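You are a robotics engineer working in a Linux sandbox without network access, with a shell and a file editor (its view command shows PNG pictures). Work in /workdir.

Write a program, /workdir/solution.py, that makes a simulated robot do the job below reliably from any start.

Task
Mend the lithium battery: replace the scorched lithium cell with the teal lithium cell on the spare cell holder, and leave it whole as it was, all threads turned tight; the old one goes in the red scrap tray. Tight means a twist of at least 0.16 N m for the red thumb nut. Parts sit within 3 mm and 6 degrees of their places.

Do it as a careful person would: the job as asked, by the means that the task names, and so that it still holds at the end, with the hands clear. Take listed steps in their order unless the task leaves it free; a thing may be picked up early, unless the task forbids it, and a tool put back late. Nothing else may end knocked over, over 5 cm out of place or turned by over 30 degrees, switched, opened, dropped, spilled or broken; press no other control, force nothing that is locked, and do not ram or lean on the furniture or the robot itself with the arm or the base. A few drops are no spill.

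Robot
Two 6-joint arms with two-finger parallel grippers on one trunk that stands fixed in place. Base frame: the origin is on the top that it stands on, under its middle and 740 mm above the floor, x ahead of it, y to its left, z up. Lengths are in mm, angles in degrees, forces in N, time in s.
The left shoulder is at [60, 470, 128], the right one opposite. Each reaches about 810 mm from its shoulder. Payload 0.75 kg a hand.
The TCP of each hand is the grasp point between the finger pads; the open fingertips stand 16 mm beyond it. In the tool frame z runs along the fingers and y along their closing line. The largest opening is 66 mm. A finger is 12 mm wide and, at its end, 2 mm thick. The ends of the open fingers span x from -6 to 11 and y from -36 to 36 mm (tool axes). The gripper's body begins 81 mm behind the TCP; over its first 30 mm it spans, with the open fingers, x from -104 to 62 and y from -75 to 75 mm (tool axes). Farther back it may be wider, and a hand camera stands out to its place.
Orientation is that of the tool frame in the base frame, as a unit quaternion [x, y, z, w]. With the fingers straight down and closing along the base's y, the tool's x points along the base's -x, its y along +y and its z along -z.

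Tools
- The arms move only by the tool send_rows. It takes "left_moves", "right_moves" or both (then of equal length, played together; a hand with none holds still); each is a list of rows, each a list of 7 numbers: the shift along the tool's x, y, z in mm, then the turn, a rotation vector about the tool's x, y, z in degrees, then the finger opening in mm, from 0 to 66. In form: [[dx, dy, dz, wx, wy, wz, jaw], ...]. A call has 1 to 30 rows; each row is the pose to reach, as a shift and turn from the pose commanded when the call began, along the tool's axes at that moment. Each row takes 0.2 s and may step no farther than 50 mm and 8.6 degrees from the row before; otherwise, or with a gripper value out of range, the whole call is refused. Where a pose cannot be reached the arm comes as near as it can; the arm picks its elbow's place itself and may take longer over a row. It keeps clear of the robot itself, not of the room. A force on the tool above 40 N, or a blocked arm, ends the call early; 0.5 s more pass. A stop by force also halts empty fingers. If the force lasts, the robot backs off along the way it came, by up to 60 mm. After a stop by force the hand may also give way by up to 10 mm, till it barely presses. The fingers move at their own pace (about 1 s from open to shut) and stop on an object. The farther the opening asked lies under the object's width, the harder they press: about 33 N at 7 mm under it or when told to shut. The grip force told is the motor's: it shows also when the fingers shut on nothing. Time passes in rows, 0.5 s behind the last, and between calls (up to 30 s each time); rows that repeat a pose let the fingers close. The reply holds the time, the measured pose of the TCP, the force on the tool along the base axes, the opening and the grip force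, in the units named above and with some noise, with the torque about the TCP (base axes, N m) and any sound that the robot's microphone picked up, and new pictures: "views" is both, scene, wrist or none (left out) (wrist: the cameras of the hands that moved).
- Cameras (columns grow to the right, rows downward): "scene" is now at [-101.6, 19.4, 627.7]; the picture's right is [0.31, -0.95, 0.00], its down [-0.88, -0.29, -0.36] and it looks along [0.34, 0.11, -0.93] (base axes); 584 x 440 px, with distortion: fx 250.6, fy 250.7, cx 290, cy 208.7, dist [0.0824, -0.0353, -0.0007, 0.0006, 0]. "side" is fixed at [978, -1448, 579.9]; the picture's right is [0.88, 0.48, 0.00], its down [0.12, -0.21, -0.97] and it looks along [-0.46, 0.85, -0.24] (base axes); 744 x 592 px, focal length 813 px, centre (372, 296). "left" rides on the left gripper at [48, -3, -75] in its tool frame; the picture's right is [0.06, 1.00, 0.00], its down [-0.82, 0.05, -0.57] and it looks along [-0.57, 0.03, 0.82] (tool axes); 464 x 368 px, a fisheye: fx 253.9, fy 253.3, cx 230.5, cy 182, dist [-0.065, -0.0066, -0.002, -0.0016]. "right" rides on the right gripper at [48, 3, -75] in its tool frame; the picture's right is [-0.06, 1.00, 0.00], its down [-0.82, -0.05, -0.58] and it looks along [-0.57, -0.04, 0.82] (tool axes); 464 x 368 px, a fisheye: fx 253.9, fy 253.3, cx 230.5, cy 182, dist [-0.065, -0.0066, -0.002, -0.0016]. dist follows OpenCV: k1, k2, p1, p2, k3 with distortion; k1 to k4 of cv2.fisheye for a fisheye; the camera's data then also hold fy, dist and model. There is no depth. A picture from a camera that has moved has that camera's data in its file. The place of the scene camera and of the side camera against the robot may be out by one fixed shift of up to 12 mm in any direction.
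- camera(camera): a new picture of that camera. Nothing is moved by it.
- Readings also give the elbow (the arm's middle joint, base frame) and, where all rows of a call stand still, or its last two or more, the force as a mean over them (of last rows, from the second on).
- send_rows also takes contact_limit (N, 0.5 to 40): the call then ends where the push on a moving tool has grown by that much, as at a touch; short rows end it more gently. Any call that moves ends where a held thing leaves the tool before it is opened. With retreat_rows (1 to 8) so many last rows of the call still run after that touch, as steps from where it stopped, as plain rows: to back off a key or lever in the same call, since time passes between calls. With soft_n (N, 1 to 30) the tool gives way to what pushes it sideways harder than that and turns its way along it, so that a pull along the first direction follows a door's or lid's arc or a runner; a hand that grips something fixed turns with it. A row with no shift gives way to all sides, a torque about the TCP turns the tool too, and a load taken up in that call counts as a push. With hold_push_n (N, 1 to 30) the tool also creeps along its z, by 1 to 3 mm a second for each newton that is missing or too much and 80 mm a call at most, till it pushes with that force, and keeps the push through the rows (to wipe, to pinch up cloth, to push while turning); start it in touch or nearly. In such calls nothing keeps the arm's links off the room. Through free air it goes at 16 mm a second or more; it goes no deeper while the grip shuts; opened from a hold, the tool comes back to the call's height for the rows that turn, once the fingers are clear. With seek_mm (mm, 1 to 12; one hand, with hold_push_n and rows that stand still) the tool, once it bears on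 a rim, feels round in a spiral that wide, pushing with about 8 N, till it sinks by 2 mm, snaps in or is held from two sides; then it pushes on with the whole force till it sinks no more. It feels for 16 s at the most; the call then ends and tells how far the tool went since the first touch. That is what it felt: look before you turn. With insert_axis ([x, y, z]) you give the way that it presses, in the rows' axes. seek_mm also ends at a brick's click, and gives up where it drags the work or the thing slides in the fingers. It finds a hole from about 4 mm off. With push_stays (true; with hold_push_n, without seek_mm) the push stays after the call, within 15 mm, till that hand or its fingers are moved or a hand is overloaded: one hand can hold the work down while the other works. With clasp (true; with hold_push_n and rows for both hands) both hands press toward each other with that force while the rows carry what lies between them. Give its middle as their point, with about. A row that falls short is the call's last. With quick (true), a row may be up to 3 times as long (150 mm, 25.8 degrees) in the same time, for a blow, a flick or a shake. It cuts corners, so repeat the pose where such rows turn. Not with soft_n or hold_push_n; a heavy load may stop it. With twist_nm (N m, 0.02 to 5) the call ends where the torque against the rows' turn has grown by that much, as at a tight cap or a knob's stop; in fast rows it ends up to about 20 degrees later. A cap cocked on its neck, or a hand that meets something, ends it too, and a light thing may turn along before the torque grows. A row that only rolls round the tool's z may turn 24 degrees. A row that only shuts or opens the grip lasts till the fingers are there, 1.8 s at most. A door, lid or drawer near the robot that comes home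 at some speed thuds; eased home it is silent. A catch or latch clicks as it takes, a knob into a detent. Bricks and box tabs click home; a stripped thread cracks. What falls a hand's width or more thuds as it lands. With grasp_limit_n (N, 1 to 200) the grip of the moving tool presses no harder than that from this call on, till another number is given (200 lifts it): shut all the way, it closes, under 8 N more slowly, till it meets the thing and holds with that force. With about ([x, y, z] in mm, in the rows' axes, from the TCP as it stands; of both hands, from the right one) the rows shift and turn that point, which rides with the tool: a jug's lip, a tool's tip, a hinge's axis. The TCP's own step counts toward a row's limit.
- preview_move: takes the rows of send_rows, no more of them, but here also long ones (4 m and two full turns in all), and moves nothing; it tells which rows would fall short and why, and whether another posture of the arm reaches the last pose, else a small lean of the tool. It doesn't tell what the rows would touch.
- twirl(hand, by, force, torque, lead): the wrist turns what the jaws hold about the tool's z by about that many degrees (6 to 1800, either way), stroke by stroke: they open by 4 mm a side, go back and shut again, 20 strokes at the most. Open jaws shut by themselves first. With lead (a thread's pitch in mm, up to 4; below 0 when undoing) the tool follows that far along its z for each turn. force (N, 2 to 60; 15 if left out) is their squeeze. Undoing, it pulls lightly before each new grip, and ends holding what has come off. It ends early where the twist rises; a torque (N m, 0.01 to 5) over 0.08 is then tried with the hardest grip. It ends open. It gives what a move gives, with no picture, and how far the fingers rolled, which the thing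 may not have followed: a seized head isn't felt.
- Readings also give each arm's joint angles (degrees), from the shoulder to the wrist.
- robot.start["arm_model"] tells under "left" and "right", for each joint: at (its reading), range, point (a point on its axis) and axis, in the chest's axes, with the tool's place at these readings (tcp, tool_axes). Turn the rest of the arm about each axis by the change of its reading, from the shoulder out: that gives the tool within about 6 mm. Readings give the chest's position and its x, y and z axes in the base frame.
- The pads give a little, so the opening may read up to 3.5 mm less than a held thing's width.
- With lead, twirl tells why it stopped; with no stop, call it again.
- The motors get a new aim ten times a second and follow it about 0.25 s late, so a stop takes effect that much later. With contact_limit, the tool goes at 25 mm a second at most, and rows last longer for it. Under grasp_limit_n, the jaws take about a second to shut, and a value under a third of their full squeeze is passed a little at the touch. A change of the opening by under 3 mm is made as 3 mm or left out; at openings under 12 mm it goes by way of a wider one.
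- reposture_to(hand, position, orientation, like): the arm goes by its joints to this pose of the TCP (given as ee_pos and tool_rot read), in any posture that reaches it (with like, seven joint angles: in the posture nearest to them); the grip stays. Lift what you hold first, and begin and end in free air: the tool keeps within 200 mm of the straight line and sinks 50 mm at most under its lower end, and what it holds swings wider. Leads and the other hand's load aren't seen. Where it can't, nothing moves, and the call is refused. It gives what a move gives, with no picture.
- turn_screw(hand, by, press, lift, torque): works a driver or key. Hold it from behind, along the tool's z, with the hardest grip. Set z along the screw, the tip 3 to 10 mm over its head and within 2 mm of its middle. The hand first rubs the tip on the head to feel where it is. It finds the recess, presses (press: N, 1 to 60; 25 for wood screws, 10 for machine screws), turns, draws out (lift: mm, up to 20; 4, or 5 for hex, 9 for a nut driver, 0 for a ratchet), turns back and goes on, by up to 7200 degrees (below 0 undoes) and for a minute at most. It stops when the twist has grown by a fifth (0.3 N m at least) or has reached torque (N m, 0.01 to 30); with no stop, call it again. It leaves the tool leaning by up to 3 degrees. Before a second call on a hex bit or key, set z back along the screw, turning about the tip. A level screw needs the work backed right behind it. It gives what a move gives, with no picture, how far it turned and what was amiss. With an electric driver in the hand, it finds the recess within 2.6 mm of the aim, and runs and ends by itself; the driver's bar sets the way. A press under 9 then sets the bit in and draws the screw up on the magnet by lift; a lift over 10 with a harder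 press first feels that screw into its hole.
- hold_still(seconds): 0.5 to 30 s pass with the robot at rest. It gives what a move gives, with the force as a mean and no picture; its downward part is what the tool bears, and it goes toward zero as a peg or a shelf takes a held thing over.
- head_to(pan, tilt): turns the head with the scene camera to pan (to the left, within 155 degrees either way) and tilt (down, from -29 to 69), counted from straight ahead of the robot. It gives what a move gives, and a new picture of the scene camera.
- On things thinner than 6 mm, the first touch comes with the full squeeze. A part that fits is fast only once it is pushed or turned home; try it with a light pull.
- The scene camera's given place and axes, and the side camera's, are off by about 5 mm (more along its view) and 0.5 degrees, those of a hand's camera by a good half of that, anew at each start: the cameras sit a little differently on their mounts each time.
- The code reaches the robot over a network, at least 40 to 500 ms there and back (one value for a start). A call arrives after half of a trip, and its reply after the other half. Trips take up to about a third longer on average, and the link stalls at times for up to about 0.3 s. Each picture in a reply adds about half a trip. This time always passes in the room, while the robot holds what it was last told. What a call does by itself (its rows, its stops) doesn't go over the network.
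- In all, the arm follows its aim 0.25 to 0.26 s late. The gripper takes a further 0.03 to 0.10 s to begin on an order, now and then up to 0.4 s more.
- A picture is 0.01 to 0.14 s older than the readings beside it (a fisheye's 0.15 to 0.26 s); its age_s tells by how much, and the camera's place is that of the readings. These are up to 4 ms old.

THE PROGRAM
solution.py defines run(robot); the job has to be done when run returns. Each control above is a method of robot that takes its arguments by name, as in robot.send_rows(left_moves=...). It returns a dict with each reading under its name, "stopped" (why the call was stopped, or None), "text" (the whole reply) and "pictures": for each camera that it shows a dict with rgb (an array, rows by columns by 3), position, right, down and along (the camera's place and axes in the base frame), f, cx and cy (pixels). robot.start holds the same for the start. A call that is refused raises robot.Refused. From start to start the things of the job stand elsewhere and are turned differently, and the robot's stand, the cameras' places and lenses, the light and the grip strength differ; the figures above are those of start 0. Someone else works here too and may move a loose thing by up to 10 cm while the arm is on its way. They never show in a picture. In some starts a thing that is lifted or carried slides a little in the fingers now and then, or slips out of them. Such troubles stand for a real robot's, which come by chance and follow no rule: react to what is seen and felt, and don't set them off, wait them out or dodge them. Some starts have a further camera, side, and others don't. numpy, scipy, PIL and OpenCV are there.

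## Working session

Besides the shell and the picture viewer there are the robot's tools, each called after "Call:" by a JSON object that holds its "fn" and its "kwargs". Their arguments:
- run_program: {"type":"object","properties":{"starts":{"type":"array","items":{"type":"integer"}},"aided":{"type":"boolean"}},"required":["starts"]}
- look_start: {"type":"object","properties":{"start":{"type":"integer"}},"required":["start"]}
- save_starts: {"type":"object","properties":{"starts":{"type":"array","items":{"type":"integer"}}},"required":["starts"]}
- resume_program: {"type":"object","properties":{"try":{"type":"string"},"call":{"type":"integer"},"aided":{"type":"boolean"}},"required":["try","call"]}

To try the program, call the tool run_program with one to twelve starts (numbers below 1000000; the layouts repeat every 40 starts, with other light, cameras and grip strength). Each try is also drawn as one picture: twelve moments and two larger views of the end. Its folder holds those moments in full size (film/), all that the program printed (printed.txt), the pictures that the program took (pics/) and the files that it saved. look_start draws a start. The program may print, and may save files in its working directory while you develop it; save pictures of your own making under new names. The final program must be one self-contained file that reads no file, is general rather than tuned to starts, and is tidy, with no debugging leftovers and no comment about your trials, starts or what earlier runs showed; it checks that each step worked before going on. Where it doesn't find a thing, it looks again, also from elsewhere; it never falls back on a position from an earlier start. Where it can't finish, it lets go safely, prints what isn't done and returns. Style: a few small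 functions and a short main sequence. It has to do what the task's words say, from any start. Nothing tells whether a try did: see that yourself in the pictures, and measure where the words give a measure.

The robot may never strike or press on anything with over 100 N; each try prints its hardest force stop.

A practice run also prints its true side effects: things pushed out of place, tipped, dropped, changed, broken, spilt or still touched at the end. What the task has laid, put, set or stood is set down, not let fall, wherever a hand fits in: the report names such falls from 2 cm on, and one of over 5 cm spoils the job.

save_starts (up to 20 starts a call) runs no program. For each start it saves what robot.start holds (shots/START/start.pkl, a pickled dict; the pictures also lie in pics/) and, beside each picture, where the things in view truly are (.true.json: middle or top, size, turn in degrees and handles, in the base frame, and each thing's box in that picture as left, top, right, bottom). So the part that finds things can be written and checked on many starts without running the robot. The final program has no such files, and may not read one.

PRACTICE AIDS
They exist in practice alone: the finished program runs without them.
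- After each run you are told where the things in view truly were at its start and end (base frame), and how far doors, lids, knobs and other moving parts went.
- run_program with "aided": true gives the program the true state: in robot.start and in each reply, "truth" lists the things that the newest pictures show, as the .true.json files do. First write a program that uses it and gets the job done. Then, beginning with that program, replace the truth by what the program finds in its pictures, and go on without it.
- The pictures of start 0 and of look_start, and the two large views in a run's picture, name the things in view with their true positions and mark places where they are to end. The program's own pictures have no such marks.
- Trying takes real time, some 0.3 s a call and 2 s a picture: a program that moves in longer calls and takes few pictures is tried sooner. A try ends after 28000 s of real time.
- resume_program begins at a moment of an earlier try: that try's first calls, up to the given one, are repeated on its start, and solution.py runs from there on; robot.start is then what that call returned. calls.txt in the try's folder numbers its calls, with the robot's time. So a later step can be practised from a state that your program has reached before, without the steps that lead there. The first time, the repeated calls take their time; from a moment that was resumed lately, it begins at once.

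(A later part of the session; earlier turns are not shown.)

View /workdir/runs/023_start40/film.png

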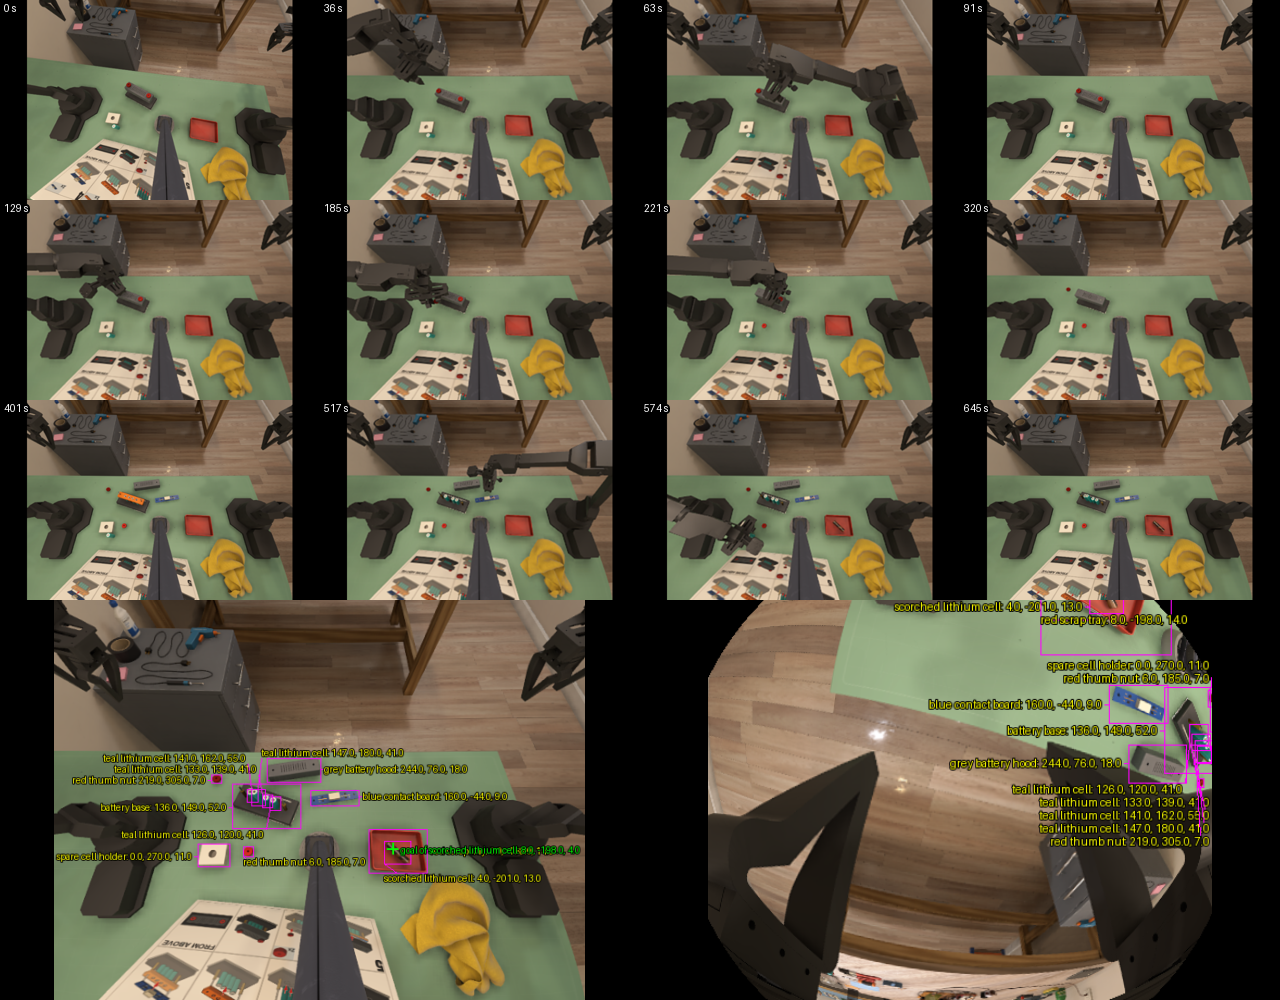

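```bash
cd /workdir && wc -l src/*.py && cat src/job.py
```

```text
  253 src/arm.py
   39 src/base0.py
   28 src/bundle.py
   45 src/cam.py
   28 src/exp2.py
   33 src/exp3.py
   12 src/exp4.py
   16 src/exp5.py
   26 src/exp6.py
   18 src/exp7.py
   21 src/exp8.py
   23 src/exp9.py
   20 src/fit0.py
   80 src/fit1.py
   73 src/geo.py
  519 src/job.py
   25 src/kin0.py
   14 src/parts.py
   71 src/rec.py
    1 src/saved.py
   90 src/scene.py
  204 src/vis.py
 1639 total
from arm import *
# ---------------------------------------------------------------- the things of the job

BODY = np.r_[grid([-104, -60, -20, 20, 62], [-75, -38, 0, 38, 75], [-81]), [[62, 0, -62], [62, 0, -140], [62, 0, -200]]]
FINGERS = np.array([(x, side * y, z) for side in (1, -1) for x, y, z in ((2, 2, 16), (2, 14, -10), (2, 40, -45))])
LYING = pose((32.5, 0, 9), (0, -90, 0))
ACROSS = pose((9, 0, 32.5), (0, 90, 0)) @ DOWN
ASLANT = pose((0, 0, 48), (0, 50, 0)) @ pose((3, 0, 9)) @ DOWN
THREAD_START, OVER_POSTS = 100.3, 114


class Part:
    """A thing with its pose T, which is None while it sits at its seat in the battery.

    Its foot meets guides at the heights of the gates. It is taken at grip above the foot, where it has that width."""

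    def __init__(self, name, shape, seat=(0, 0, 0), gates=(), grip=0, width=0):
        self.name, self.shape, self.seat, self.gates, self.grip, self.width = name, shape, pose(seat), gates, grip, width
        self.T, self.opening, self.round, self.is_cell = None, width + 18, shape[0, 0] > 0, shape is CELL
        self.least_match = .3 if self.is_cell else .5

    def lies(self):
        return self.T is not None and self.T[2, 2] < .5

    def grasps(self):
        """Poses of the tool, in the part's frame, in which it can be taken from above."""
        if self.lies():
            return [ACROSS, ACROSS @ flat(yaw=180)]
        return [flat(0, 0, self.grip, yaw) @ DOWN for yaw in range(0, 360, 20 if self.round and self.T is not None else 180)]


class Workplace:
    """Where everything is, and the ways of finding that out."""

    def __init__(self, robot):
        self.robot, self.arms, self.offset = robot, [Arm(robot, side) for side in ('left', 'right')], np.eye(4)
        *self.cells, self.spare = [Part('cell', CELL, (x, 0, 8), (73, 24, 14), 54, 18) for x in (*SOCKETS, 0)]
        self.layers = [Part('spacer', SPACER, (0, 0, 64), (104, 73, 70), 19, 30),
                       Part('board', BOARD, (0, 0, 73), (104, 79), 24, 18),
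                       Part('hood', HOOD, (0, 0, 60), (104, 71, 66), 32, 41)]
        self.nuts = [Part('nut', NUT, (x, 0, 96), (104,), 18.5, 23) for x in (60, -60)]
        self.parts = self.cells + self.layers + self.nuts
        self.battery, self.tray = Part('battery', BASE), Part('tray', TRAY)
        self.restack()

    def stack(self, without=None):
        return np.vstack([BASE] + [shifted(p.shape, p.seat[:3, 3]) for p in self.parts if p.T is None and p is not without])

    def restack(self):
        self.battery.shape = self.stack()

    def place(self, part):
        return self.battery.T @ part.seat if part.T is None else part.T

    def loose(self):
        """Everything that is known to stand on the bench by itself."""
        things = {self.battery, self.tray, self.spare, *self.parts} - {arm.held for arm in self.arms}
        return [thing for thing in things if thing.T is not None]

    def nearest(self, T):
        """The arm nearest to a place, with the other one out of its way."""
        arm = min(self.arms, key=lambda arm: arm.excess(T[:3, 3]))
        self.clear_away(arm)
        return arm

    def clear_away(self, but=None):
        for arm in self.arms:
            if arm is not but and norm(gap(arm.home, arm.T)) > 60:
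                arm.travel(arm.home)

    def rate(self, arm, goal, roll=0):
        """How good a pose of the tool is: much room round the hand, and the wrist near this roll."""
        q = arm.joints_for(goal)
        if q is None or arm.joints_for(arm.within_reach(raised(goal, 35))) is None:
            return -999
        return min(self.bench.room(apply(goal, BODY)), 30) - abs(q[[3, 5]] - [0, roll]).sum() / 15

    def facing(self, arm, T, height, yaws=range(0, 360, 30)):
        """The place of T, turned by whichever of the yaws suits the hand that high above it."""
        options = [flat(*T[:2, 3], 0, yaw_of(T) + yaw) for yaw in yaws]
        return max(options, key=lambda option: self.rate(arm, arm.within_reach(raised(option, height) @ DOWN)))

    def look_at(self, arm, T, height, back):
        """A picture from the hand's camera, taken that far back from a place along its x, or as near as can be."""
        eye = arm.within_reach(flat(*T[:2, 3], height, yaw_of(T)) @ pose((48 - back, 0, 0))) @ pose((-48, 0, 0))
        x, y, _ = T[:3, 3] - eye[:3, 3]
        arm.jaw = 0 if arm.held else 66
        arm.travel(flat(*eye[:3, 3], np.degrees(np.arctan2(y, x))) @ pose((48, 0, 0)) @ DOWN)
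        return arm.view()

    def survey(self, pan=0):
        """Maps the bench from the scene camera, with the arms out of its way."""
        self.clear_away()
        view = View(self.robot.head_to(pan=pan, tilt=66)['pictures']['scene'])
        view.T = self.offset @ view.T
        self.bench = Bench(view, [(thing.shape, thing.T) for thing in self.loose()])
        REC.notes.append(('survey', len(REC.log) - 1, view.T, [(thing.shape, thing.T) for thing in self.loose()]))  #DEV
        return view

    def guesses(self, view, thing, allowed=True):
        """Score and likeliest pose in a picture for each way in which a thing can rest."""
        allowed = allowed & (self.bench.space[..., 25] > 0)
        for other in self.loose():
            if other is not thing:
                allowed &= covered(apply(other.T, corners(other.shape))) == 0
        rests = ((np.eye(4), 45), (LYING, 12)) if thing.is_cell else ((np.eye(4), 16),)
        return [find(view, thing.shape, rest, ring, allowed) for rest, ring in rests]

    def sightings(self, thing):
        """Where the scene camera takes a thing to be, as the head turns."""
        for pan in (0, 35, -35):
            view = self.survey(pan)
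            score, T = max(self.guesses(view, thing), key=lambda guess: guess[0])
            print('scene', thing.name, '%.2f' % score, T[:3, 3], 'lying' * int(T[2, 2] < .5))  #DEV
            if score > (.15 if thing.round else .5):
                yield T if thing.round else view.settle(thing.shape, T, 24, 90)[1]

    def confirm(self, thing, near):
        """Looks for a thing round a place with a hand's camera, and notes its pose if it is there."""
        arm = self.nearest(near)
        REC.tag = 'confirm ' + thing.name  #DEV
        view = self.look_at(arm, self.facing(arm, near, 230), 230, 65)
        guesses = self.guesses(view, thing, norm(MAP - near[:2, 3]) < 130)
        fits = [self.settle(arm, view, thing, T, 20) for score, T in guesses if score > .1]
        print('   confirm', thing.name, [(round(float(s), 2), T[:3, 3]) for s, T in guesses], [(round(float(s), 2), T[:3, 3]) for s, T in fits])  #DEV
        match, T = max(fits, key=lambda fit: fit[0], default=(0, None))
        if match > thing.least_match:
            turned = not thing.round and T[:3, 0] @ (T if thing is self.tray else self.place(thing))[:3, 0] < 0
            thing.T = T @ flat(yaw=180 * turned)
            self.restack()
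        return match > thing.least_match

    def search(self, thing):
        """Finds a thing anywhere on the bench: from the head first, then by going over it with the hands."""
        if any(self.confirm(thing, T) for T in self.sightings(thing)):
            return
        last = (self.battery.T if thing.T is None else thing.T)[:2, 3]
        places = [place for place in grid(range(0, 400, 110), range(-330, 331, 165)) if self.bench.room(np.array([[*place, 200]])) > 90]
        if not any(self.confirm(thing, flat(*place)) for place in [last] + sorted(places, key=lambda place: norm(place - last))):
            raise Trouble('the %s is nowhere to be seen' % thing.name)

    def settle(self, arm, view, thing, guess, reach):
        """Match and pose of a thing near the guess in a picture of the hand's camera."""
        others = [(arm.held.shape, arm.T @ arm.hold)] if arm.held else []
        turn = 0 if thing.round and guess[2, 2] > .5 else reach / 2
        fits = [view.settle(thing.shape, guess, reach, turn, others)]
        if self.layers[-1] is thing or self.layers[-1].T is None and thing is self.battery:
            fits += [view.settle(thing.shape, fits[0][1] @ flat(slot), 0, turn, others) for slot in (7, -7)]
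        match, T = max(fits, key=lambda fit: fit[0])
        REC.notes.append(('fit', len(REC.log) - 1, thing.shape, guess, T, reach, turn, others, match))  #DEV
        return match, T

    def sight(self, arm, part, reach):
        """Corrects the pose of a part, or of the battery that it sits in, from the hand's camera."""
        thing = self.battery if part.T is None else part
        REC.tag = 'sight %s %d' % (part.name, reach)  #DEV
        match, T = self.settle(arm, arm.view(), thing, thing.T, reach)
        print('  ', REC.tag, thing.name, gap(T, thing.T)[[0, 1, 2, 5]], '%.2f' % match)  #DEV
        if match < thing.least_match:
            raise Trouble('the %s is not where it was' % thing.name, thing)
        thing.T = T

    def check_hold(self, arm):
        """Measures how the held part sits in the fingers."""
        REC.tag = 'hold ' + arm.held.name  #DEV
        part, view, guess, others = arm.held, arm.view(), arm.T @ arm.hold, [(self.battery.shape, self.battery.T)]
        match, T = view.fit(part.shape, guess, arm.T, 3, 1, [5, 2, 4, 2, 5, 2], others)
        before, after = (view.pixels(apply(inv(view.T) @ P, corners(part.shape))) for P in (guess, T))
        print('  ', REC.tag, to_vector(inv(guess) @ T), 'z %.1f' % (inv(arm.T) @ T)[2, 3], '%.2f' % match, arm.width, 'px %.1f' % norm(after - before).max())  #DEV
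        REC.notes.append(('hold', len(REC.log) - 1, part.shape, guess, T, others, match))  #DEV
        if match < .3:
            raise Trouble('the %s is not in the hand as it should be' % part.name)
        if norm(after - before).max() > 1.2:
            arm.hold = inv(arm.T) @ T

    def check_seat(self, arm, part):
        """Makes sure that a part sits in its place in the battery."""
        self.sight(arm, part, 6)
        REC.tag = 'seat ' + part.name  #DEV
        seat, others = self.place(part), [(self.stack(without=part), self.battery.T)]
        match, T = arm.view().fit(part.shape, seat, seat, 3, 0, [3, 3, 3, 1, 2, 2], others)
        print('  ', REC.tag, to_vector(inv(seat) @ T), '%.2f' % match)  #DEV
        REC.notes.append(('hold', len(REC.log) - 1, part.shape, seat, T, others, match))  #DEV
        if match < .3 or norm(gap(T, seat)[:3]) > 3:
            raise Trouble('the %s does not sit in its place' % part.name)

    def calibrate(self, arm, doubt):
        """Learns an arm's errors by looking at the battery from several sides."""
        self.clear_away(arm)
        arm.find_mount()
        guess, sights, shape, slack = self.battery.T, [], self.battery.shape, [30, 30, 10, 4, 4, 8]
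        heading = yaw_of(self.facing(arm, guess, 200, (0, 180)))
        for swing, height, back in ((0, 206, 67), (0, 161, 57), (60, 196, 37), (-60, 196, 37), (0, 246, 105)):
            REC.tag = 'cal'  #DEV
            view = self.look_at(arm, flat(*self.battery.T[:3, 3], heading + swing), height, back)
            T = view.fit(shape, self.battery.T, raised(self.battery.T, 100), *((12, 4) if sights else (45, 10)), slack)[1]
            if not sights:
                tilted = [T @ pose((0, 0, 100), tilt) @ pose((0, 0, -100)) for tilt in grid(span(4.5, 4.5), span(4.5, 4.5), [0])]
                T = max((view.fit(shape, T, raised(T, 100), 3, 1, slack) for T in tilted), key=lambda fit: fit[0])[1]
            match, T = view.fit(shape, T, T, 0, 0, slack)
            print('   cal', to_vector(inv(self.battery.T) @ T), '%.2f' % match)  #DEV
            sights.append((arm.q, inv(view.T) @ T, view.weight))
            if match < .5:
                raise Trouble('the battery is not where it was')
            self.battery.T, miss = arm.calibrate(sights, guess, doubt)
        print(arm.side, arm.errors, '%.2f' % miss)  #DEV
        if miss > 1.2:
            raise Trouble('the views of the battery do not agree')

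    def prepare(self):
        """Finds the battery, brings the arms and the scene camera to agree on it, and finds the tray and the spare."""
        self.battery.T = self.spot_battery()
        for arm, doubt in zip(sorted(self.arms, key=lambda arm: arm.excess(self.battery.T[:3, 3])), (20, 2)):
            self.calibrate(arm, doubt)
        self.offset = pose(self.battery.T[:3, 3] - self.spot_battery()[:3, 3]) @ self.offset
        print('offset', self.offset[:3, 3])  #DEV
        if norm(self.offset[:3, 3]) > 30:
            self.offset = np.eye(4)
            raise Trouble('the battery is not where it was')
        self.spare.name = 'spare cell'
        self.search(self.tray)
        self.search(self.spare)

    def spot_battery(self):
        for T in self.sightings(self.battery):
            return raised(T, -T[2, 3])
        raise Trouble('the battery is nowhere to be seen')


# ---------------------------------------------------------------- handling

class Job(Workplace):
    def spot(self, arms, part, rest, grasps):
        """A free place for the part at rest, which these arms reach and the first can serve with all the grasps."""
        half = abs(apply(rest, corners(part.shape))).max(0)
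        hand = np.r_[BODY, FINGERS + np.sign(FINGERS) * [0, part.opening / 2, 0]]
        points = np.vstack([grid(span(half[0], half[0] / 6), span(half[1], half[1]), [0])] + [apply(rest @ g, hand) for g in grasps])
        options = grid(MAP[::3, 0, 0], MAP[0, ::3, 1], [0])
        for arm in arms:
            options = options[(arm.excess(options + [0, 0, 90]) < 0) & (norm(options[:, :2] - arm.shoulder) > 230)]
        yaws, away = np.arange(0, 360, 20), options[:, :2] - arms[0].shoulder
        room = np.stack([self.bench.room(options[:, None] + apply(flat(yaw=yaw), points)) for yaw in yaws], 1)
        heading = yaws + yaw_of(rest @ grasps[0]) - np.degrees(np.arctan2(away[:, 1:], away[:, :1]))
        score = np.minimum(room, 32) - abs((heading + 180) % 360 - 180) / 40
        score -= (norm(options - self.battery.T[:3, 3]) + norm(away))[:, None] / 60
        for i, j in zip(*np.unravel_index(np.argsort(-score, None)[:1500], score.shape)):
            T = flat(*options[i], yaws[j]) @ rest
            if room[i, j] > 6 and all(arms[0].joints_for(T @ grasp, 12) is not None for grasp in grasps):
                print('   spot', part.name, options[i], yaws[j], room[i, j])  #DEV
                return T
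        raise Trouble('there is no room to put the %s down' % part.name)

    def approach(self, arm, part, grasps):
        """Brings the open fingers round a part."""
        def goal(above=0):
            return raised(self.place(part), above) @ grasp

        places = [self.place(part)] + [self.battery.T @ part.seat] * (part in self.layers)
        grasp, arm.jaw = max(grasps, key=lambda grasp: sum(self.rate(arm, T @ grasp) for T in places)), 66
        arm.travel(goal() @ pose((25, 0, 0)))
        self.sight(arm, part, 25)
        arm.jaw = part.opening
        arm.move(arm.within_reach(goal(32)), 2.5)
        self.sight(arm, part, 5)
        arm.move(goal(14), 1.5, 12)
        if not arm.move(goal(), 1.5, 8) and norm(gap(goal(), arm.T)) > 3:
            raise Trouble('the fingers do not get round the %s' % part.name)

    def take(self, arm, part, grasps=None):
        """Closes the fingers on a part and draws it straight up, off its guides."""
        self.clear_away(arm)
        self.approach(arm, part, grasps or part.grasps())
        T = self.unscrew(arm, part) if part in self.nuts and part.T is None else self.place(part)
        arm.grip(0)
        if abs(arm.width - part.width) > 5:
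            raise Trouble('the fingers have missed the %s' % part.name, part)
        rise = 25 if part.T is not None else part.gates[0] + 8 - part.seat[2, 3]
        part.T, arm.held, arm.hold = T, part, inv(arm.T) @ T
        self.restack()
        arm.step(raised(arm.T, rise), 6)
        self.check_hold(arm)

    def bring(self, part, target):
        """Gets a part into a hand that reaches the target too, by way of the bench if need be; gives that arm."""
        for arm in self.arms:
            if arm.held is part and arm.excess(target) <= 0:
                return arm
            if arm.held:
                self.park(arm)
        if part is self.spare and part.lies():
            self.stand_up(part)
        places = np.array([self.place(part)[:3, 3] + [0, 0, part.grip + (80 if part.T is None else 30)], target])
        arm = min(self.arms, key=lambda arm: arm.excess(places).max())
        if arm.excess(places).max() > 0:
            giver, arm = sorted(self.arms, key=lambda arm: arm.excess(places[0]))
            self.survey()
            self.take(giver, part)
            self.park(giver, arm)
        self.take(arm, part)
        return arm

    def let_go(self, arm, part, T):
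        part.T, arm.held = T, None
        self.restack()
        arm.grip(part.opening)
        arm.step(arm.within_reach(raised(arm.T, 32)), 10)

    def set_down(self, arm, T):
        arm.travel(T @ inv(arm.hold))
        arm.move(raised(T, 20) @ inv(arm.hold), 4)
        self.check_hold(arm)
        arm.move(raised(T, 6) @ inv(arm.hold), 2.5, 8)
        arm.step(raised(T, -1) @ inv(arm.hold), 3)
        self.let_go(arm, arm.held, T)

    def park(self, *arms):
        """Sets down what the first of the arms holds, where all of them reach it."""
        arm, part = arms[0], arms[0].held
        self.set_down(arm, self.spot(arms, part, LYING if abs(arm.hold[2, 2]) < .3 else np.eye(4), [inv(arm.hold)]))
        self.sight(arm, part, 8)

    def stand_up(self, cell):
        raise Trouble('lying')

    def lower(self, arm, seat, bottom):
        """Lowers the held part past its gates to the bottom; tells whether it got there."""
        def goal(height):
            return raised(seat, height - arm.held.seat[2, 3]) @ inv(arm.hold)

        def height():
            return -gap(goal(0), arm.T)[2]

        for gate in arm.held.gates:
            if height() > gate + 4:
                arm.move(goal(gate + 4), .8, 6)
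            before = to_vector(inv(seat) @ arm.T @ arm.hold)[:2]  #DEV
            for _ in range(3):
                arm.step(goal(max(gate - 8, bottom - 1)), 2)
                print('   gate', gate, before, to_vector(inv(seat) @ arm.T @ arm.hold)[[0, 1, 5]], 'at %.1f' % height())  #DEV
                if height() < gate - 3.2:
                    break
            if height() > gate - 2:
                return False
        return True

    def insert(self, arm, bottom):
        """Brings the held part over the battery and down its guides until its foot is at the bottom."""
        def above(seat, aside=(0, 0, 0)):
            return arm.within_reach(self.battery.T @ raised(seat, OVER_POSTS - seat[2, 3]) @ inv(arm.hold) @ pose(aside))

        part, is_nut = arm.held, arm.held in self.nuts
        asides = [(0, side * (2 * part.shape[0, 5] + 6), 0) for side in (1, -1)]
        if part.round:
            seats = [flat(*part.seat[:3, 3], yaw - yaw_of(inv(arm.hold))) for yaw in range(0, 360, 20 if is_nut else 180)]
            part.seat = max(seats, key=lambda seat: self.rate(arm, self.battery.T @ seat @ inv(arm.hold), -120 * is_nut))
            asides = [(-30, 0, 0)]
        aside = max(asides, key=lambda aside: self.rate(arm, above(part.seat, aside)))
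        arm.travel(above(part.seat, aside))
        self.sight(arm, self.battery, 25)
        for nudge in ((0, 0), (0, 0), (0, 0), (1.2, 0), (-1.2, 0), (0, 1.2), (0, -1.2)):
            arm.move(above(part.seat, aside), 3)
            self.sight(arm, self.battery, 6)
            self.check_hold(arm)
            arm.move(above(part.seat), 2)
            if self.lower(arm, self.battery.T @ part.seat @ flat(*nudge), bottom):
                return
            arm.step(arm.within_reach(raised(arm.T, OVER_POSTS - (arm.T @ arm.hold)[2, 3])), 6)
            self.check_hold(arm)
        raise Trouble('the %s does not go into its place' % part.name)

    def stroke(self, arm, nut, T, sense, pace=23.5, **options):
        """Winds the open hand back, centres it on the nut at T and turns that; gives its new pose and the angle."""
        arm.roll(-sense * arm.leeway(-sense), nut.opening, views='wrist')
        REC.tag = 'stroke'  #DEV
        match, seen = arm.view().settle(NUT, T, 4, 0)
        if match < .35:
            raise Trouble('the nut is not between the fingers', self.battery)
        print('   off', gap(seen, T)[:3], end='')  #DEV
        T = flat(*(seen if norm(gap(seen, T)[:2]) > 2.5 else T)[:2, 3], seen[2, 3], yaw_of(arm.T))
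        if norm(gap(raised(T, nut.grip), arm.T)[:3]) > 2:
            arm.move(raised(T, nut.grip) @ DOWN, 1.3)
        start = arm.q[5]
        arm.roll(sense * arm.leeway(sense), 0, pace, **options)
        print(' stroke %.0f z %.1f m %.2f w %.1f' % (arm.q[5] - start, T[2, 3], match, arm.width), '%.2f' % arm.twist(), REC.nut(T))  #DEV
        return flat(*T[:3, 3], yaw_of(arm.T)), abs(arm.q[5] - start)

    def unscrew(self, arm, nut):
        """Turns a nut until it has risen off its thread; gives its pose."""
        T, total = self.place(nut), 0
        while total < 3600:
            T, angle = self.stroke(arm, nut, T, -1)
            total += max(angle, 90)
            if total > 2200 and T[2, 3] - self.battery.T[2, 3] > THREAD_START - 1.5:
                return T
        raise Trouble('the nut does not come off')

    def screw_on(self, arm, nut):
        """Starts the held nut on its thread and turns it until the twist, less the drag of the wrist, is tight."""
        arm.roll(arm.leeway(1), 0, twist_nm=.2)
        T, arm.held, nut.T, drags = flat(*(arm.T @ arm.hold)[:3, 3]), None, None, []
        self.restack()
        for _ in range(14):
            T = self.stroke(arm, nut, T, 1, 15, twist_nm=.15)[0]
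            if not arm.reply['stopped']:
                drags.append(arm.twist())
            elif drags and arm.tighten(np.median(drags)) and T[2, 3] - self.battery.T[2, 3] < THREAD_START - 2:
                return
        raise Trouble('the nut does not come tight')

    # ------------------------------------------------------------ steps

    def remove(self, part):
        if part.T is None:
            self.survey()
            self.take(self.nearest(self.place(part)), part)
        for arm in self.arms:
            if arm.held:
                self.park(arm)

    def pick_out(self):
        """Finds the scorched cell in the opened battery."""
        arm = self.nearest(self.battery.T)
        view, greens = self.look_at(arm, self.facing(arm, self.battery.T, 150, (90, -90)), 150, 93), []
        self.sight(arm, self.battery, 25)
        for cell in self.cells:
            pixels = view.pixels(apply(inv(view.T) @ self.place(cell), grid([-3, 0, 3], [0], [25, 35, 45])))
            greens.append(-np.median(tint(view.sample(pixels))[:, 0]))
        print('greens', np.array(greens))  #DEV
        if np.sort(greens)[1] - min(greens) < .3:
            raise Trouble('no cell looks scorched')
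        self.old = self.cells[int(np.argmin(greens))]
        self.old.name, self.old.shape, self.spare.seat = 'scorched cell', SCORCHED, self.old.seat
        self.parts.insert(0, self.spare)
        self.restack()

    def look_into_tray(self, arm):
        """Corrects the pose of the tray; tells whether something lies in it."""
        view = self.look_at(arm, self.facing(arm, self.tray.T, 190), 190, 45)
        self.sight(arm, self.tray, 30)
        pixels = view.pixels(apply(inv(view.T) @ self.tray.T, grid(span(54, 3), span(39, 3), [8])))
        print('   tray', np.mean((view.sample(pixels, likeness(view, RED))[:, 0] < .5) & view.shows(pixels)))  #DEV
        return np.mean((view.sample(pixels, likeness(view, RED))[:, 0] < .5) & view.shows(pixels)) > .04

    def scrap(self):
        """Lays the scorched cell into the tray."""
        if self.old in self.loose() and self.look_into_tray(self.nearest(self.tray.T)):
            return
        arm = self.bring(self.old, self.tray.T[:3, 3] + [0, 0, 84])
        self.look_into_tray(arm)
        rest = raised(LYING, 4) if abs(arm.hold[2, 2]) < .3 else pose((25, 0, 12), (0, -55, 0))
        poses = [self.tray.T @ flat(yaw=yaw) @ rest for yaw in range(0, 360, 20)]
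        self.set_down(arm, max(poses, key=lambda T: self.rate(arm, T @ inv(arm.hold))))
        if not self.look_into_tray(arm):
            raise Trouble('the scorched cell is not in the tray', self.old)

    def refit(self, part):
        arm = self.bring(part, apply(self.battery.T, [*part.seat[:2, 3], OVER_POSTS + min(part.grip, 28)]))
        self.insert(arm, THREAD_START if part in self.nuts else part.seat[2, 3])
        if part in self.nuts:
            self.screw_on(arm, part)
        self.let_go(arm, part, None)
        self.check_seat(arm, part)

    def recover(self, lost):
        """Opens and lifts the empty hands, and looks for what has gone astray."""
        for arm in self.arms:
            if arm.held and arm.held is lost:
                lost.T, arm.held = arm.T @ arm.hold, None
                if norm(gap(self.battery.T @ lost.seat, lost.T)[:2]) < 5:
                    lost.T, lost = None, None
                self.restack()
            if not arm.held and arm.T[2, 3] < 200:
                arm.grip(min(arm.width + 18, 66))
                arm.step(arm.within_reach(raised(arm.T, 45)), 10)
        if lost:
            with suppress(Trouble):
                self.search(lost)

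    def attempt(self, step, *arguments):
        """Does a step, trying again from the state that a failure leaves; tells whether it worked."""
        trouble = None
        for _ in range(5):
            try:
                if trouble:
                    self.recover(trouble.thing)
                step(*arguments)
                return True
            except Trouble as error:
                print('Trouble:', error)
                print('   at call', REC.base + len(REC.log) - 1, 't=%.0f' % REC.last['time'])  #DEV
                trouble = error
        return False

    def withdraw(self):
        """Sets down whatever is still held, and takes the hands away."""
        for arm in self.arms:
            if arm.held:
                self.park(arm)
        self.clear_away()


def steps(job):
    outside_in = job.nuts + job.layers[::-1]
    return ([('find the things', job.prepare)]
            + [('take off the ' + part.name, job.remove, part) for part in outside_in]
            + [('find the scorched cell', job.pick_out), ('put it into the tray', job.scrap)]
            + [('fit the ' + part.name, job.refit, part) for part in [job.spare] + outside_in[::-1]])


def run(robot):
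    job = Job(robot)
    job, first = restore(robot, job)  #DEV
    todo = steps(job)
    todo = todo[first:]; count = len(steps(job))  #DEV
    while todo and job.attempt(*todo[0][1:]):
        todo.pop(0)
        state(job, count - len(todo), todo[0][0] if todo else 'end')  #DEV
    job.attempt(job.withdraw)
    print('Not done: ' + ', '.join(step[0] for step in todo) if todo else 'The battery is mended.')
```

```bash
cd /workdir && cat src/arm.py
```

```text
from scene import *
# ---------------------------------------------------------------- the arms

JOINTS, CLEARANCE, TIGHT = [0, 1, 3, 4, 5, 6], 130, .16
MOUNT = {'left': pose((47.6, -2.8, -75.3), (-28.07, -26.44, 83.62)),
         'right': pose((47.5, 2.75, -75.3), (-26.86, -28.52, 90.2))}
FRICTION = np.array([.12, .9, .35, .1, .12, .12])
FINGER_EDGES = np.array([[[-12.8, 0, -50.6], [-2.07, 0, 13.2]], [[-.15, 0, 16.15], [6.5, 0, 16.15]],
                         [[8.32, 3.6, 14.6], [14.46, 9.81, -10]]])
FINGER_RIM = np.array([[-18, 0, -70], [-2.5, -1, 17], [9, -1, 18], [9, 4, 18], [15, 11, -7], [18, 32, -25], [22, 60, -50]])
DOWN = pose(turn=(0, 180, 0))


class Trouble(Exception):
    """A step that did not work, with the thing that has to be looked for, if any."""

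    def __init__(self, message, thing=None):
        super().__init__(message)
        self.thing = thing


class Arm:
    """An arm whose joint errors are learnt from its camera and whose friction is learnt from its readings."""

    def __init__(self, robot, side):
        self.robot, self.side, self.jaw, self.held = robot, side, 66, None
        model, chest = robot.start['arm_model'][side], np.array(robot.start['chest position'])
        self.zero, self.limits, points, axes = (np.array(model[key])[JOINTS] for key in ('at', 'range', 'point', 'axis'))
        self.tool = frame(model['tcp'] + chest, Rotation.from_matrix(np.transpose(model['tool_axes'])).as_matrix())
        self.signs = np.sign([axes[0, 2], 1, 1, 1, 1, axes[5] @ self.tool[:3, 2]])
        self.points, self.axes, self.zero = points + chest, unit(axes) * self.signs[:, None], self.zero * self.signs
        self.limits = np.sort(self.limits * self.signs[:, None])
        self.limits[3], self.limits[4, 0] = (-100, 100), 15
        self.errors, self.mount = np.zeros(8), MOUNT[side]
        self.shoulder = self.points[0, :2]
        self.home = flat(230, .8 * self.shoulder[1], 330, -20 * np.sign(self.shoulder[1])) @ DOWN
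        self.sag, self.doubt = np.zeros(6), 4
        self.read(robot.start)
        self.command = self.nominal(self.q)

    def chain(self, q):
        """The tool's pose at these true joint angles and its rates of change with them."""
        T, axes, points = np.eye(4), [], []
        for axis, point, angle in zip(self.axes, self.points, q - self.zero):
            axes.append(T[:3, :3] @ axis)
            points.append(apply(T, point))
            turn = pose(turn=axis * angle)
            T = T @ frame(point - apply(turn, point), turn[:3, :3])
        T = T @ self.tool
        return T, np.c_[np.radians(np.cross(axes, T[:3, 3] - points)), axes].T

    def nominal(self, q):
        return self.chain(q)[0]

    def bend(self, q, errors):
        """How far the joints truly are from their readings: offsets, and give under the arm's weight."""
        lever = self.chain(q)[1][2, 1:3] - [-7, -5]
        return errors[:6] + np.r_[0, errors[6:] * lever, 0, 0, 0]

    def actual(self, q, errors=None):
        return self.nominal(q + self.bend(q, self.errors if errors is None else errors))

    def solve(self, goal, q, bent=True):
        for _ in range(25):
            T, rates = self.chain(q + bent * self.bend(q, self.errors))
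            miss = gap(goal, T)
            if abs(miss).max() < .01:
                return q
            step = np.linalg.solve(rates.T @ rates + 1e-4 * np.eye(6), rates.T @ miss)
            q = q + step * min(1, 25 / abs(step).max())
        return None

    def joints_for(self, goal, margin=8):
        """Joint angles, elbow up and clear of their limits, for a pose of the tool; None if out of reach."""
        x, y, _ = goal[:3, 3] - self.points[0]
        q = np.array([np.degrees(np.arctan2(y, x)), 0, 90, 0, 90, 0])
        q[5] = to_vector(inv(self.nominal(q)) @ goal)[5]
        q = self.solve(goal, q)
        if q is not None:
            q[5] = (q[5] + 180) % 360 - 180
            if (q > self.limits[:, 0] + margin).all() and (q < self.limits[:, 1] - margin).all():
                return q
        return None

    def excess(self, place):
        """How far a place lies beyond the reach of the upright hand."""
        return norm(place[..., :2] - self.shoulder) - np.sqrt(600 ** 2 - (place[..., 2] + 72) ** 2)

    def within_reach(self, goal):
        return pose((*unit(self.shoulder - goal[:2, 3]) * max(self.excess(goal[:3, 3]), 0), 0)) @ goal

    def read(self, reply):
        side = self.side
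        told = frame(reply[side + '_ee_pos'], Rotation.from_quat(reply[side + '_tool_rot']).as_matrix())
        angles = np.array(reply[side + '_joint angles'])[JOINTS] * self.signs
        T, rates = self.chain(angles)
        trust = np.array([1, 1, 1, .5, .5, .5])
        self.q = angles + np.linalg.lstsq(np.r_[rates * trust[:, None], np.eye(6) * .5], np.r_[gap(told, T) * trust, np.zeros(6)], rcond=None)[0]
        self.T, self.width, self.reply = self.actual(self.q), reply[side + '_width'], reply
        return reply

    def send(self, aims, **options):
        """Sends joint aims as rows, in as many steps and calls as they need."""
        poses = [self.command]
        for aim in aims:
            last = poses[-1]
            v = to_vector(inv(last) @ self.nominal(aim))
            count = int(max(norm(v[:3]) / 45, norm(v[3:]) / 8.3)) + 1
            poses += [last @ to_pose(v * (i + 1) / count) for i in range(count)]
        for first in range(1, len(poses), 20):
            if not self.rows([to_vector(inv(self.command) @ T) for T in poses[first:first + 20]], **options):
                return False
        return True

    def path(self, goal, q1, stride):
        """Joint angles along the straight line to the goal, bent round the mast and the shoulder."""
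        count = int(max(norm(goal[:3, 3] - self.T[:3, 3]) / stride, abs(q1 - self.q).max() / 7.5)) + 1
        places, angles = np.linspace(self.T[:3, 3], goal[:3, 3], count + 1), np.linspace(self.q, q1, count + 1)
        for middle, radius in ((0, 170), (self.shoulder, 220)):
            away = places[:, :2] - middle
            places[:, :2] += unit(away) * np.maximum(min(radius, *norm(away[[0, -1]])) - norm(away), 0)[:, None]
        way = [self.solve(frame(place, self.actual(q)[:3, :3]), q) for place, q in zip(places[1:-1], angles[1:-1])]
        return [q for q in way if q is not None] + [q1]

    def step(self, goal, stride=12, **options):
        """One straight move: each joint is led by its friction and then left at rest."""
        q1 = self.joints_for(goal, 1)
        if q1 is None:
            raise Trouble('the %s arm cannot reach %s' % (self.side, goal[:3, 3].round()))
        if abs(q1 - self.q)[1] < .3:
            q1 = self.spare_shoulder(q1)
        way = np.array([self.q] + self.path(goal, q1, stride))
        lead = np.clip(np.diff(way, axis=0) * (len(way) - 1) / .15, -1, 1) * FRICTION
        led = way[1:] + lead
        if not self.send(np.array([way[0] + lead[0], *led, led[-1], q1]) + self.sag, **options):
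            return False
        REC.notes.append(('step', len(REC.log) - 1, self.side, way[0], q1, self.q, self.sag.copy(), gap(goal, self.T)))  #DEV
        self.sag = self.sag + self.doubt / (self.doubt + 1) * np.clip(q1 - self.q, -1.5, 1.5)
        self.doubt = self.doubt / (self.doubt + 1) + .1 + norm(q1 - way[0]) / 30
        return True

    def spare_shoulder(self, q):
        """Angles for the same place that leave the shoulder, the stickiest joint, where it is."""
        rates = self.chain(q)[1] * np.array([[1], [1], [1], [.3], [.3], [.3]])
        back = self.q[1] - q[1]
        return q + np.insert(np.linalg.lstsq(np.delete(rates, 1, 1), -rates[:, 1] * back, rcond=None)[0], 1, back)

    def rows(self, rows, **options):
        """Sends rows of shift and turn with the present opening; tells whether they ran to their end."""
        self.read(self.robot.send_rows(**{self.side + '_moves': [[*map(float, row), float(self.jaw)] for row in rows]}, **options))
        whole = not self.reply['stopped'] and 'out of reach' not in self.reply['text']
        if whole:
            self.command = self.command @ to_pose(np.array(rows[-1], float))
        else:
            print('   STOP', str(self.reply['stopped'])[:120], [l for l in self.reply['text'].split('\n') if 'out of reach' in l])  #DEV
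            self.command, self.doubt = self.nominal(self.q), 2
        if self.held and self.width < self.held.width - 6:
            raise Trouble('the %s has slipped out of the fingers' % self.held.name, self.held)
        return whole

    def roll(self, angle, jaw, pace=23.5, **options):
        """Sets the fingers, then turns the wrist alone; above 0 is clockwise from above."""
        first, self.jaw = [0] * (jaw != self.jaw), jaw
        turns = np.linspace(0, angle, int(abs(angle) / pace) + 2)[1:29]
        return self.rows([[0, 0, 0, 0, 0, turn] for turn in [*first, *turns, turns[-1]]], **options)

    def leeway(self, sense):
        """How far the wrist can turn on in that sense."""
        told = self.reply.get(self.side + " joints allow a turn about the tool's z of", (360, 360))
        return max(0, min(160 - sense * self.q[5], abs(told[int(sense < 0)]) - 5))

    def twist(self):
        """The torque of the wrist's motor, in N m."""
        return -self.nominal(self.q)[:3, 2] @ self.reply[self.side + '_moment']

    def tighten(self, drag):
        """Turns what is gripped on in small steps; tells whether the twist beyond the drag got well over TIGHT."""
        twists = [0, 0]
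        while min(twists[-2:]) < 1.4 * TIGHT and len(twists) < 12 and self.leeway(1) > 8:
            self.roll(7, 0)
            twists.append(self.twist() - drag)
        print('   tighten drag %.2f' % drag, np.array(twists[2:]) * 100)  #DEV
        return min(twists[-2:]) > 1.15 * TIGHT

    def move(self, goal, within=4, stride=30):
        """Goes to the goal and corrects until the tool is that near."""
        for _ in range(6):
            self.step(goal, stride)
            if norm(gap(goal, self.T) * [1, 1, .6, .7, .7, 1]) < within:
                return True
        return False

    def travel(self, goal):
        """Goes over everything on the bench, and ends upright above the goal."""
        def over(T):
            height = max(T[2, 3], CLEARANCE + (self.held.grip if self.held else 20))
            return self.within_reach(flat(*T[:2, 3], height, yaw_of(T)) @ DOWN)

        if over(self.T)[2, 3] > self.T[2, 3] + 15:
            self.step(over(self.T), 30)
        self.move(over(goal), 12, 40)

    def grip(self, jaw, **options):
        self.jaw = jaw
        self.rows(np.zeros((1, 6)), **options)

    def view(self):
        """A picture of the hand's camera, with the fingers masked."""
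        if self.side not in self.reply['pictures'] or self.reply is self.robot.start:
            self.grip(self.jaw, views='wrist')
        view = View(self.reply['pictures'][self.side], self.T @ self.mount)
        rim = np.linspace(FINGER_RIM[:-1], FINGER_RIM[1:], 6, axis=1).reshape(-1, 3) + [0, self.width / 2, 0]
        for side in (1, -1):
            pixels = view.pixels(apply(inv(self.mount), rim * [1, side, 1]))
            corners = [[230 + side * 400, pixels[-1, 1]], [230 + side * 400, 500], [pixels[0, 0], 500]]
            cv2.fillPoly(view.mask, [np.r_[pixels, corners].astype(np.int32)], 0)
        REC.notes.append(('view', len(REC.log) - 1, self.side, REC.tag, view.T, self.T, self.mount, view.mask))  #DEV
        return view

    def find_mount(self):
        """Places the camera on the hand by the outline of the open fingers."""
        self.grip(66, views='wrist')
        view = self.view()
        points = np.linspace(FINGER_EDGES[:, 0], FINGER_EDGES[:, 1], 24, axis=1).reshape(-1, 3) + [0, 33, 0]
        directions = np.repeat(unit(FINGER_EDGES[:, 1] - FINGER_EDGES[:, 0]), 24, 0)
        edges = np.r_[points, points * [1, -1, 1]], np.r_[directions, directions * [-1, 1, -1]], np.full((144, 3), -.577)
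        prior = inv(MOUNT[self.side])
        T = view.search(edges, prior @ np.array([pose(v) for v in grid(span(8, 1), span(6, 1), span(9, 3))]), 1.5)
        camera = MOUNT[self.side][:3, 3]
        edges = (edges[0] - camera, *edges[1:])
        T, match, _ = view.refine(lambda T: edges, prior @ pose(camera), [6, 6, 8, .6, .6, .6], T @ pose(camera), (4, 3, 2, 1.5))
        print('mount', self.side, gap(pose(camera) @ inv(T), MOUNT[self.side]), '%.2f' % match)  #DEV
        if match < .4:
            raise Trouble('the %s camera does not show its fingers clearly' % self.side)
        self.mount = self.first_mount = pose(camera) @ inv(T)

    def calibrate(self, sights, guess, doubt):
        """Finds the joint errors from sights (joint angles, pose in the camera, weight) of a thing near the guess."""
        floor = np.diag([.3, .3, .4, .15, .15, .1]) ** 2
        roots = [np.linalg.cholesky(np.linalg.inv(np.linalg.inv(w + 1e-3 * np.eye(6)) + floor)).T for _, _, w in sights]
        spread = [1, 1.5, 1.5, 2, 3, 2, .1, .1, .3, .3, .3, .7, .7, .7, doubt, doubt, doubt]

        def miss(x):
            thing, mount = guess @ flat(x[14], x[15], 0, x[16]), to_pose(x[8:14]) @ self.first_mount
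            misses = [root @ to_vector(inv(self.actual(q, x[:8]) @ mount @ T) @ thing) for (q, T, _), root in zip(sights, roots)]
            return np.concatenate(misses + [x / spread])

        x = least_squares(miss, np.r_[self.errors, np.zeros(9)], loss='soft_l1', f_scale=2, max_nfev=30).x
        self.errors, self.mount = x[:8], to_pose(x[8:14]) @ self.first_mount
        self.T = self.actual(self.q)
        return guess @ flat(x[14], x[15], 0, x[16]), np.sqrt(np.mean(miss(x) ** 2))
```

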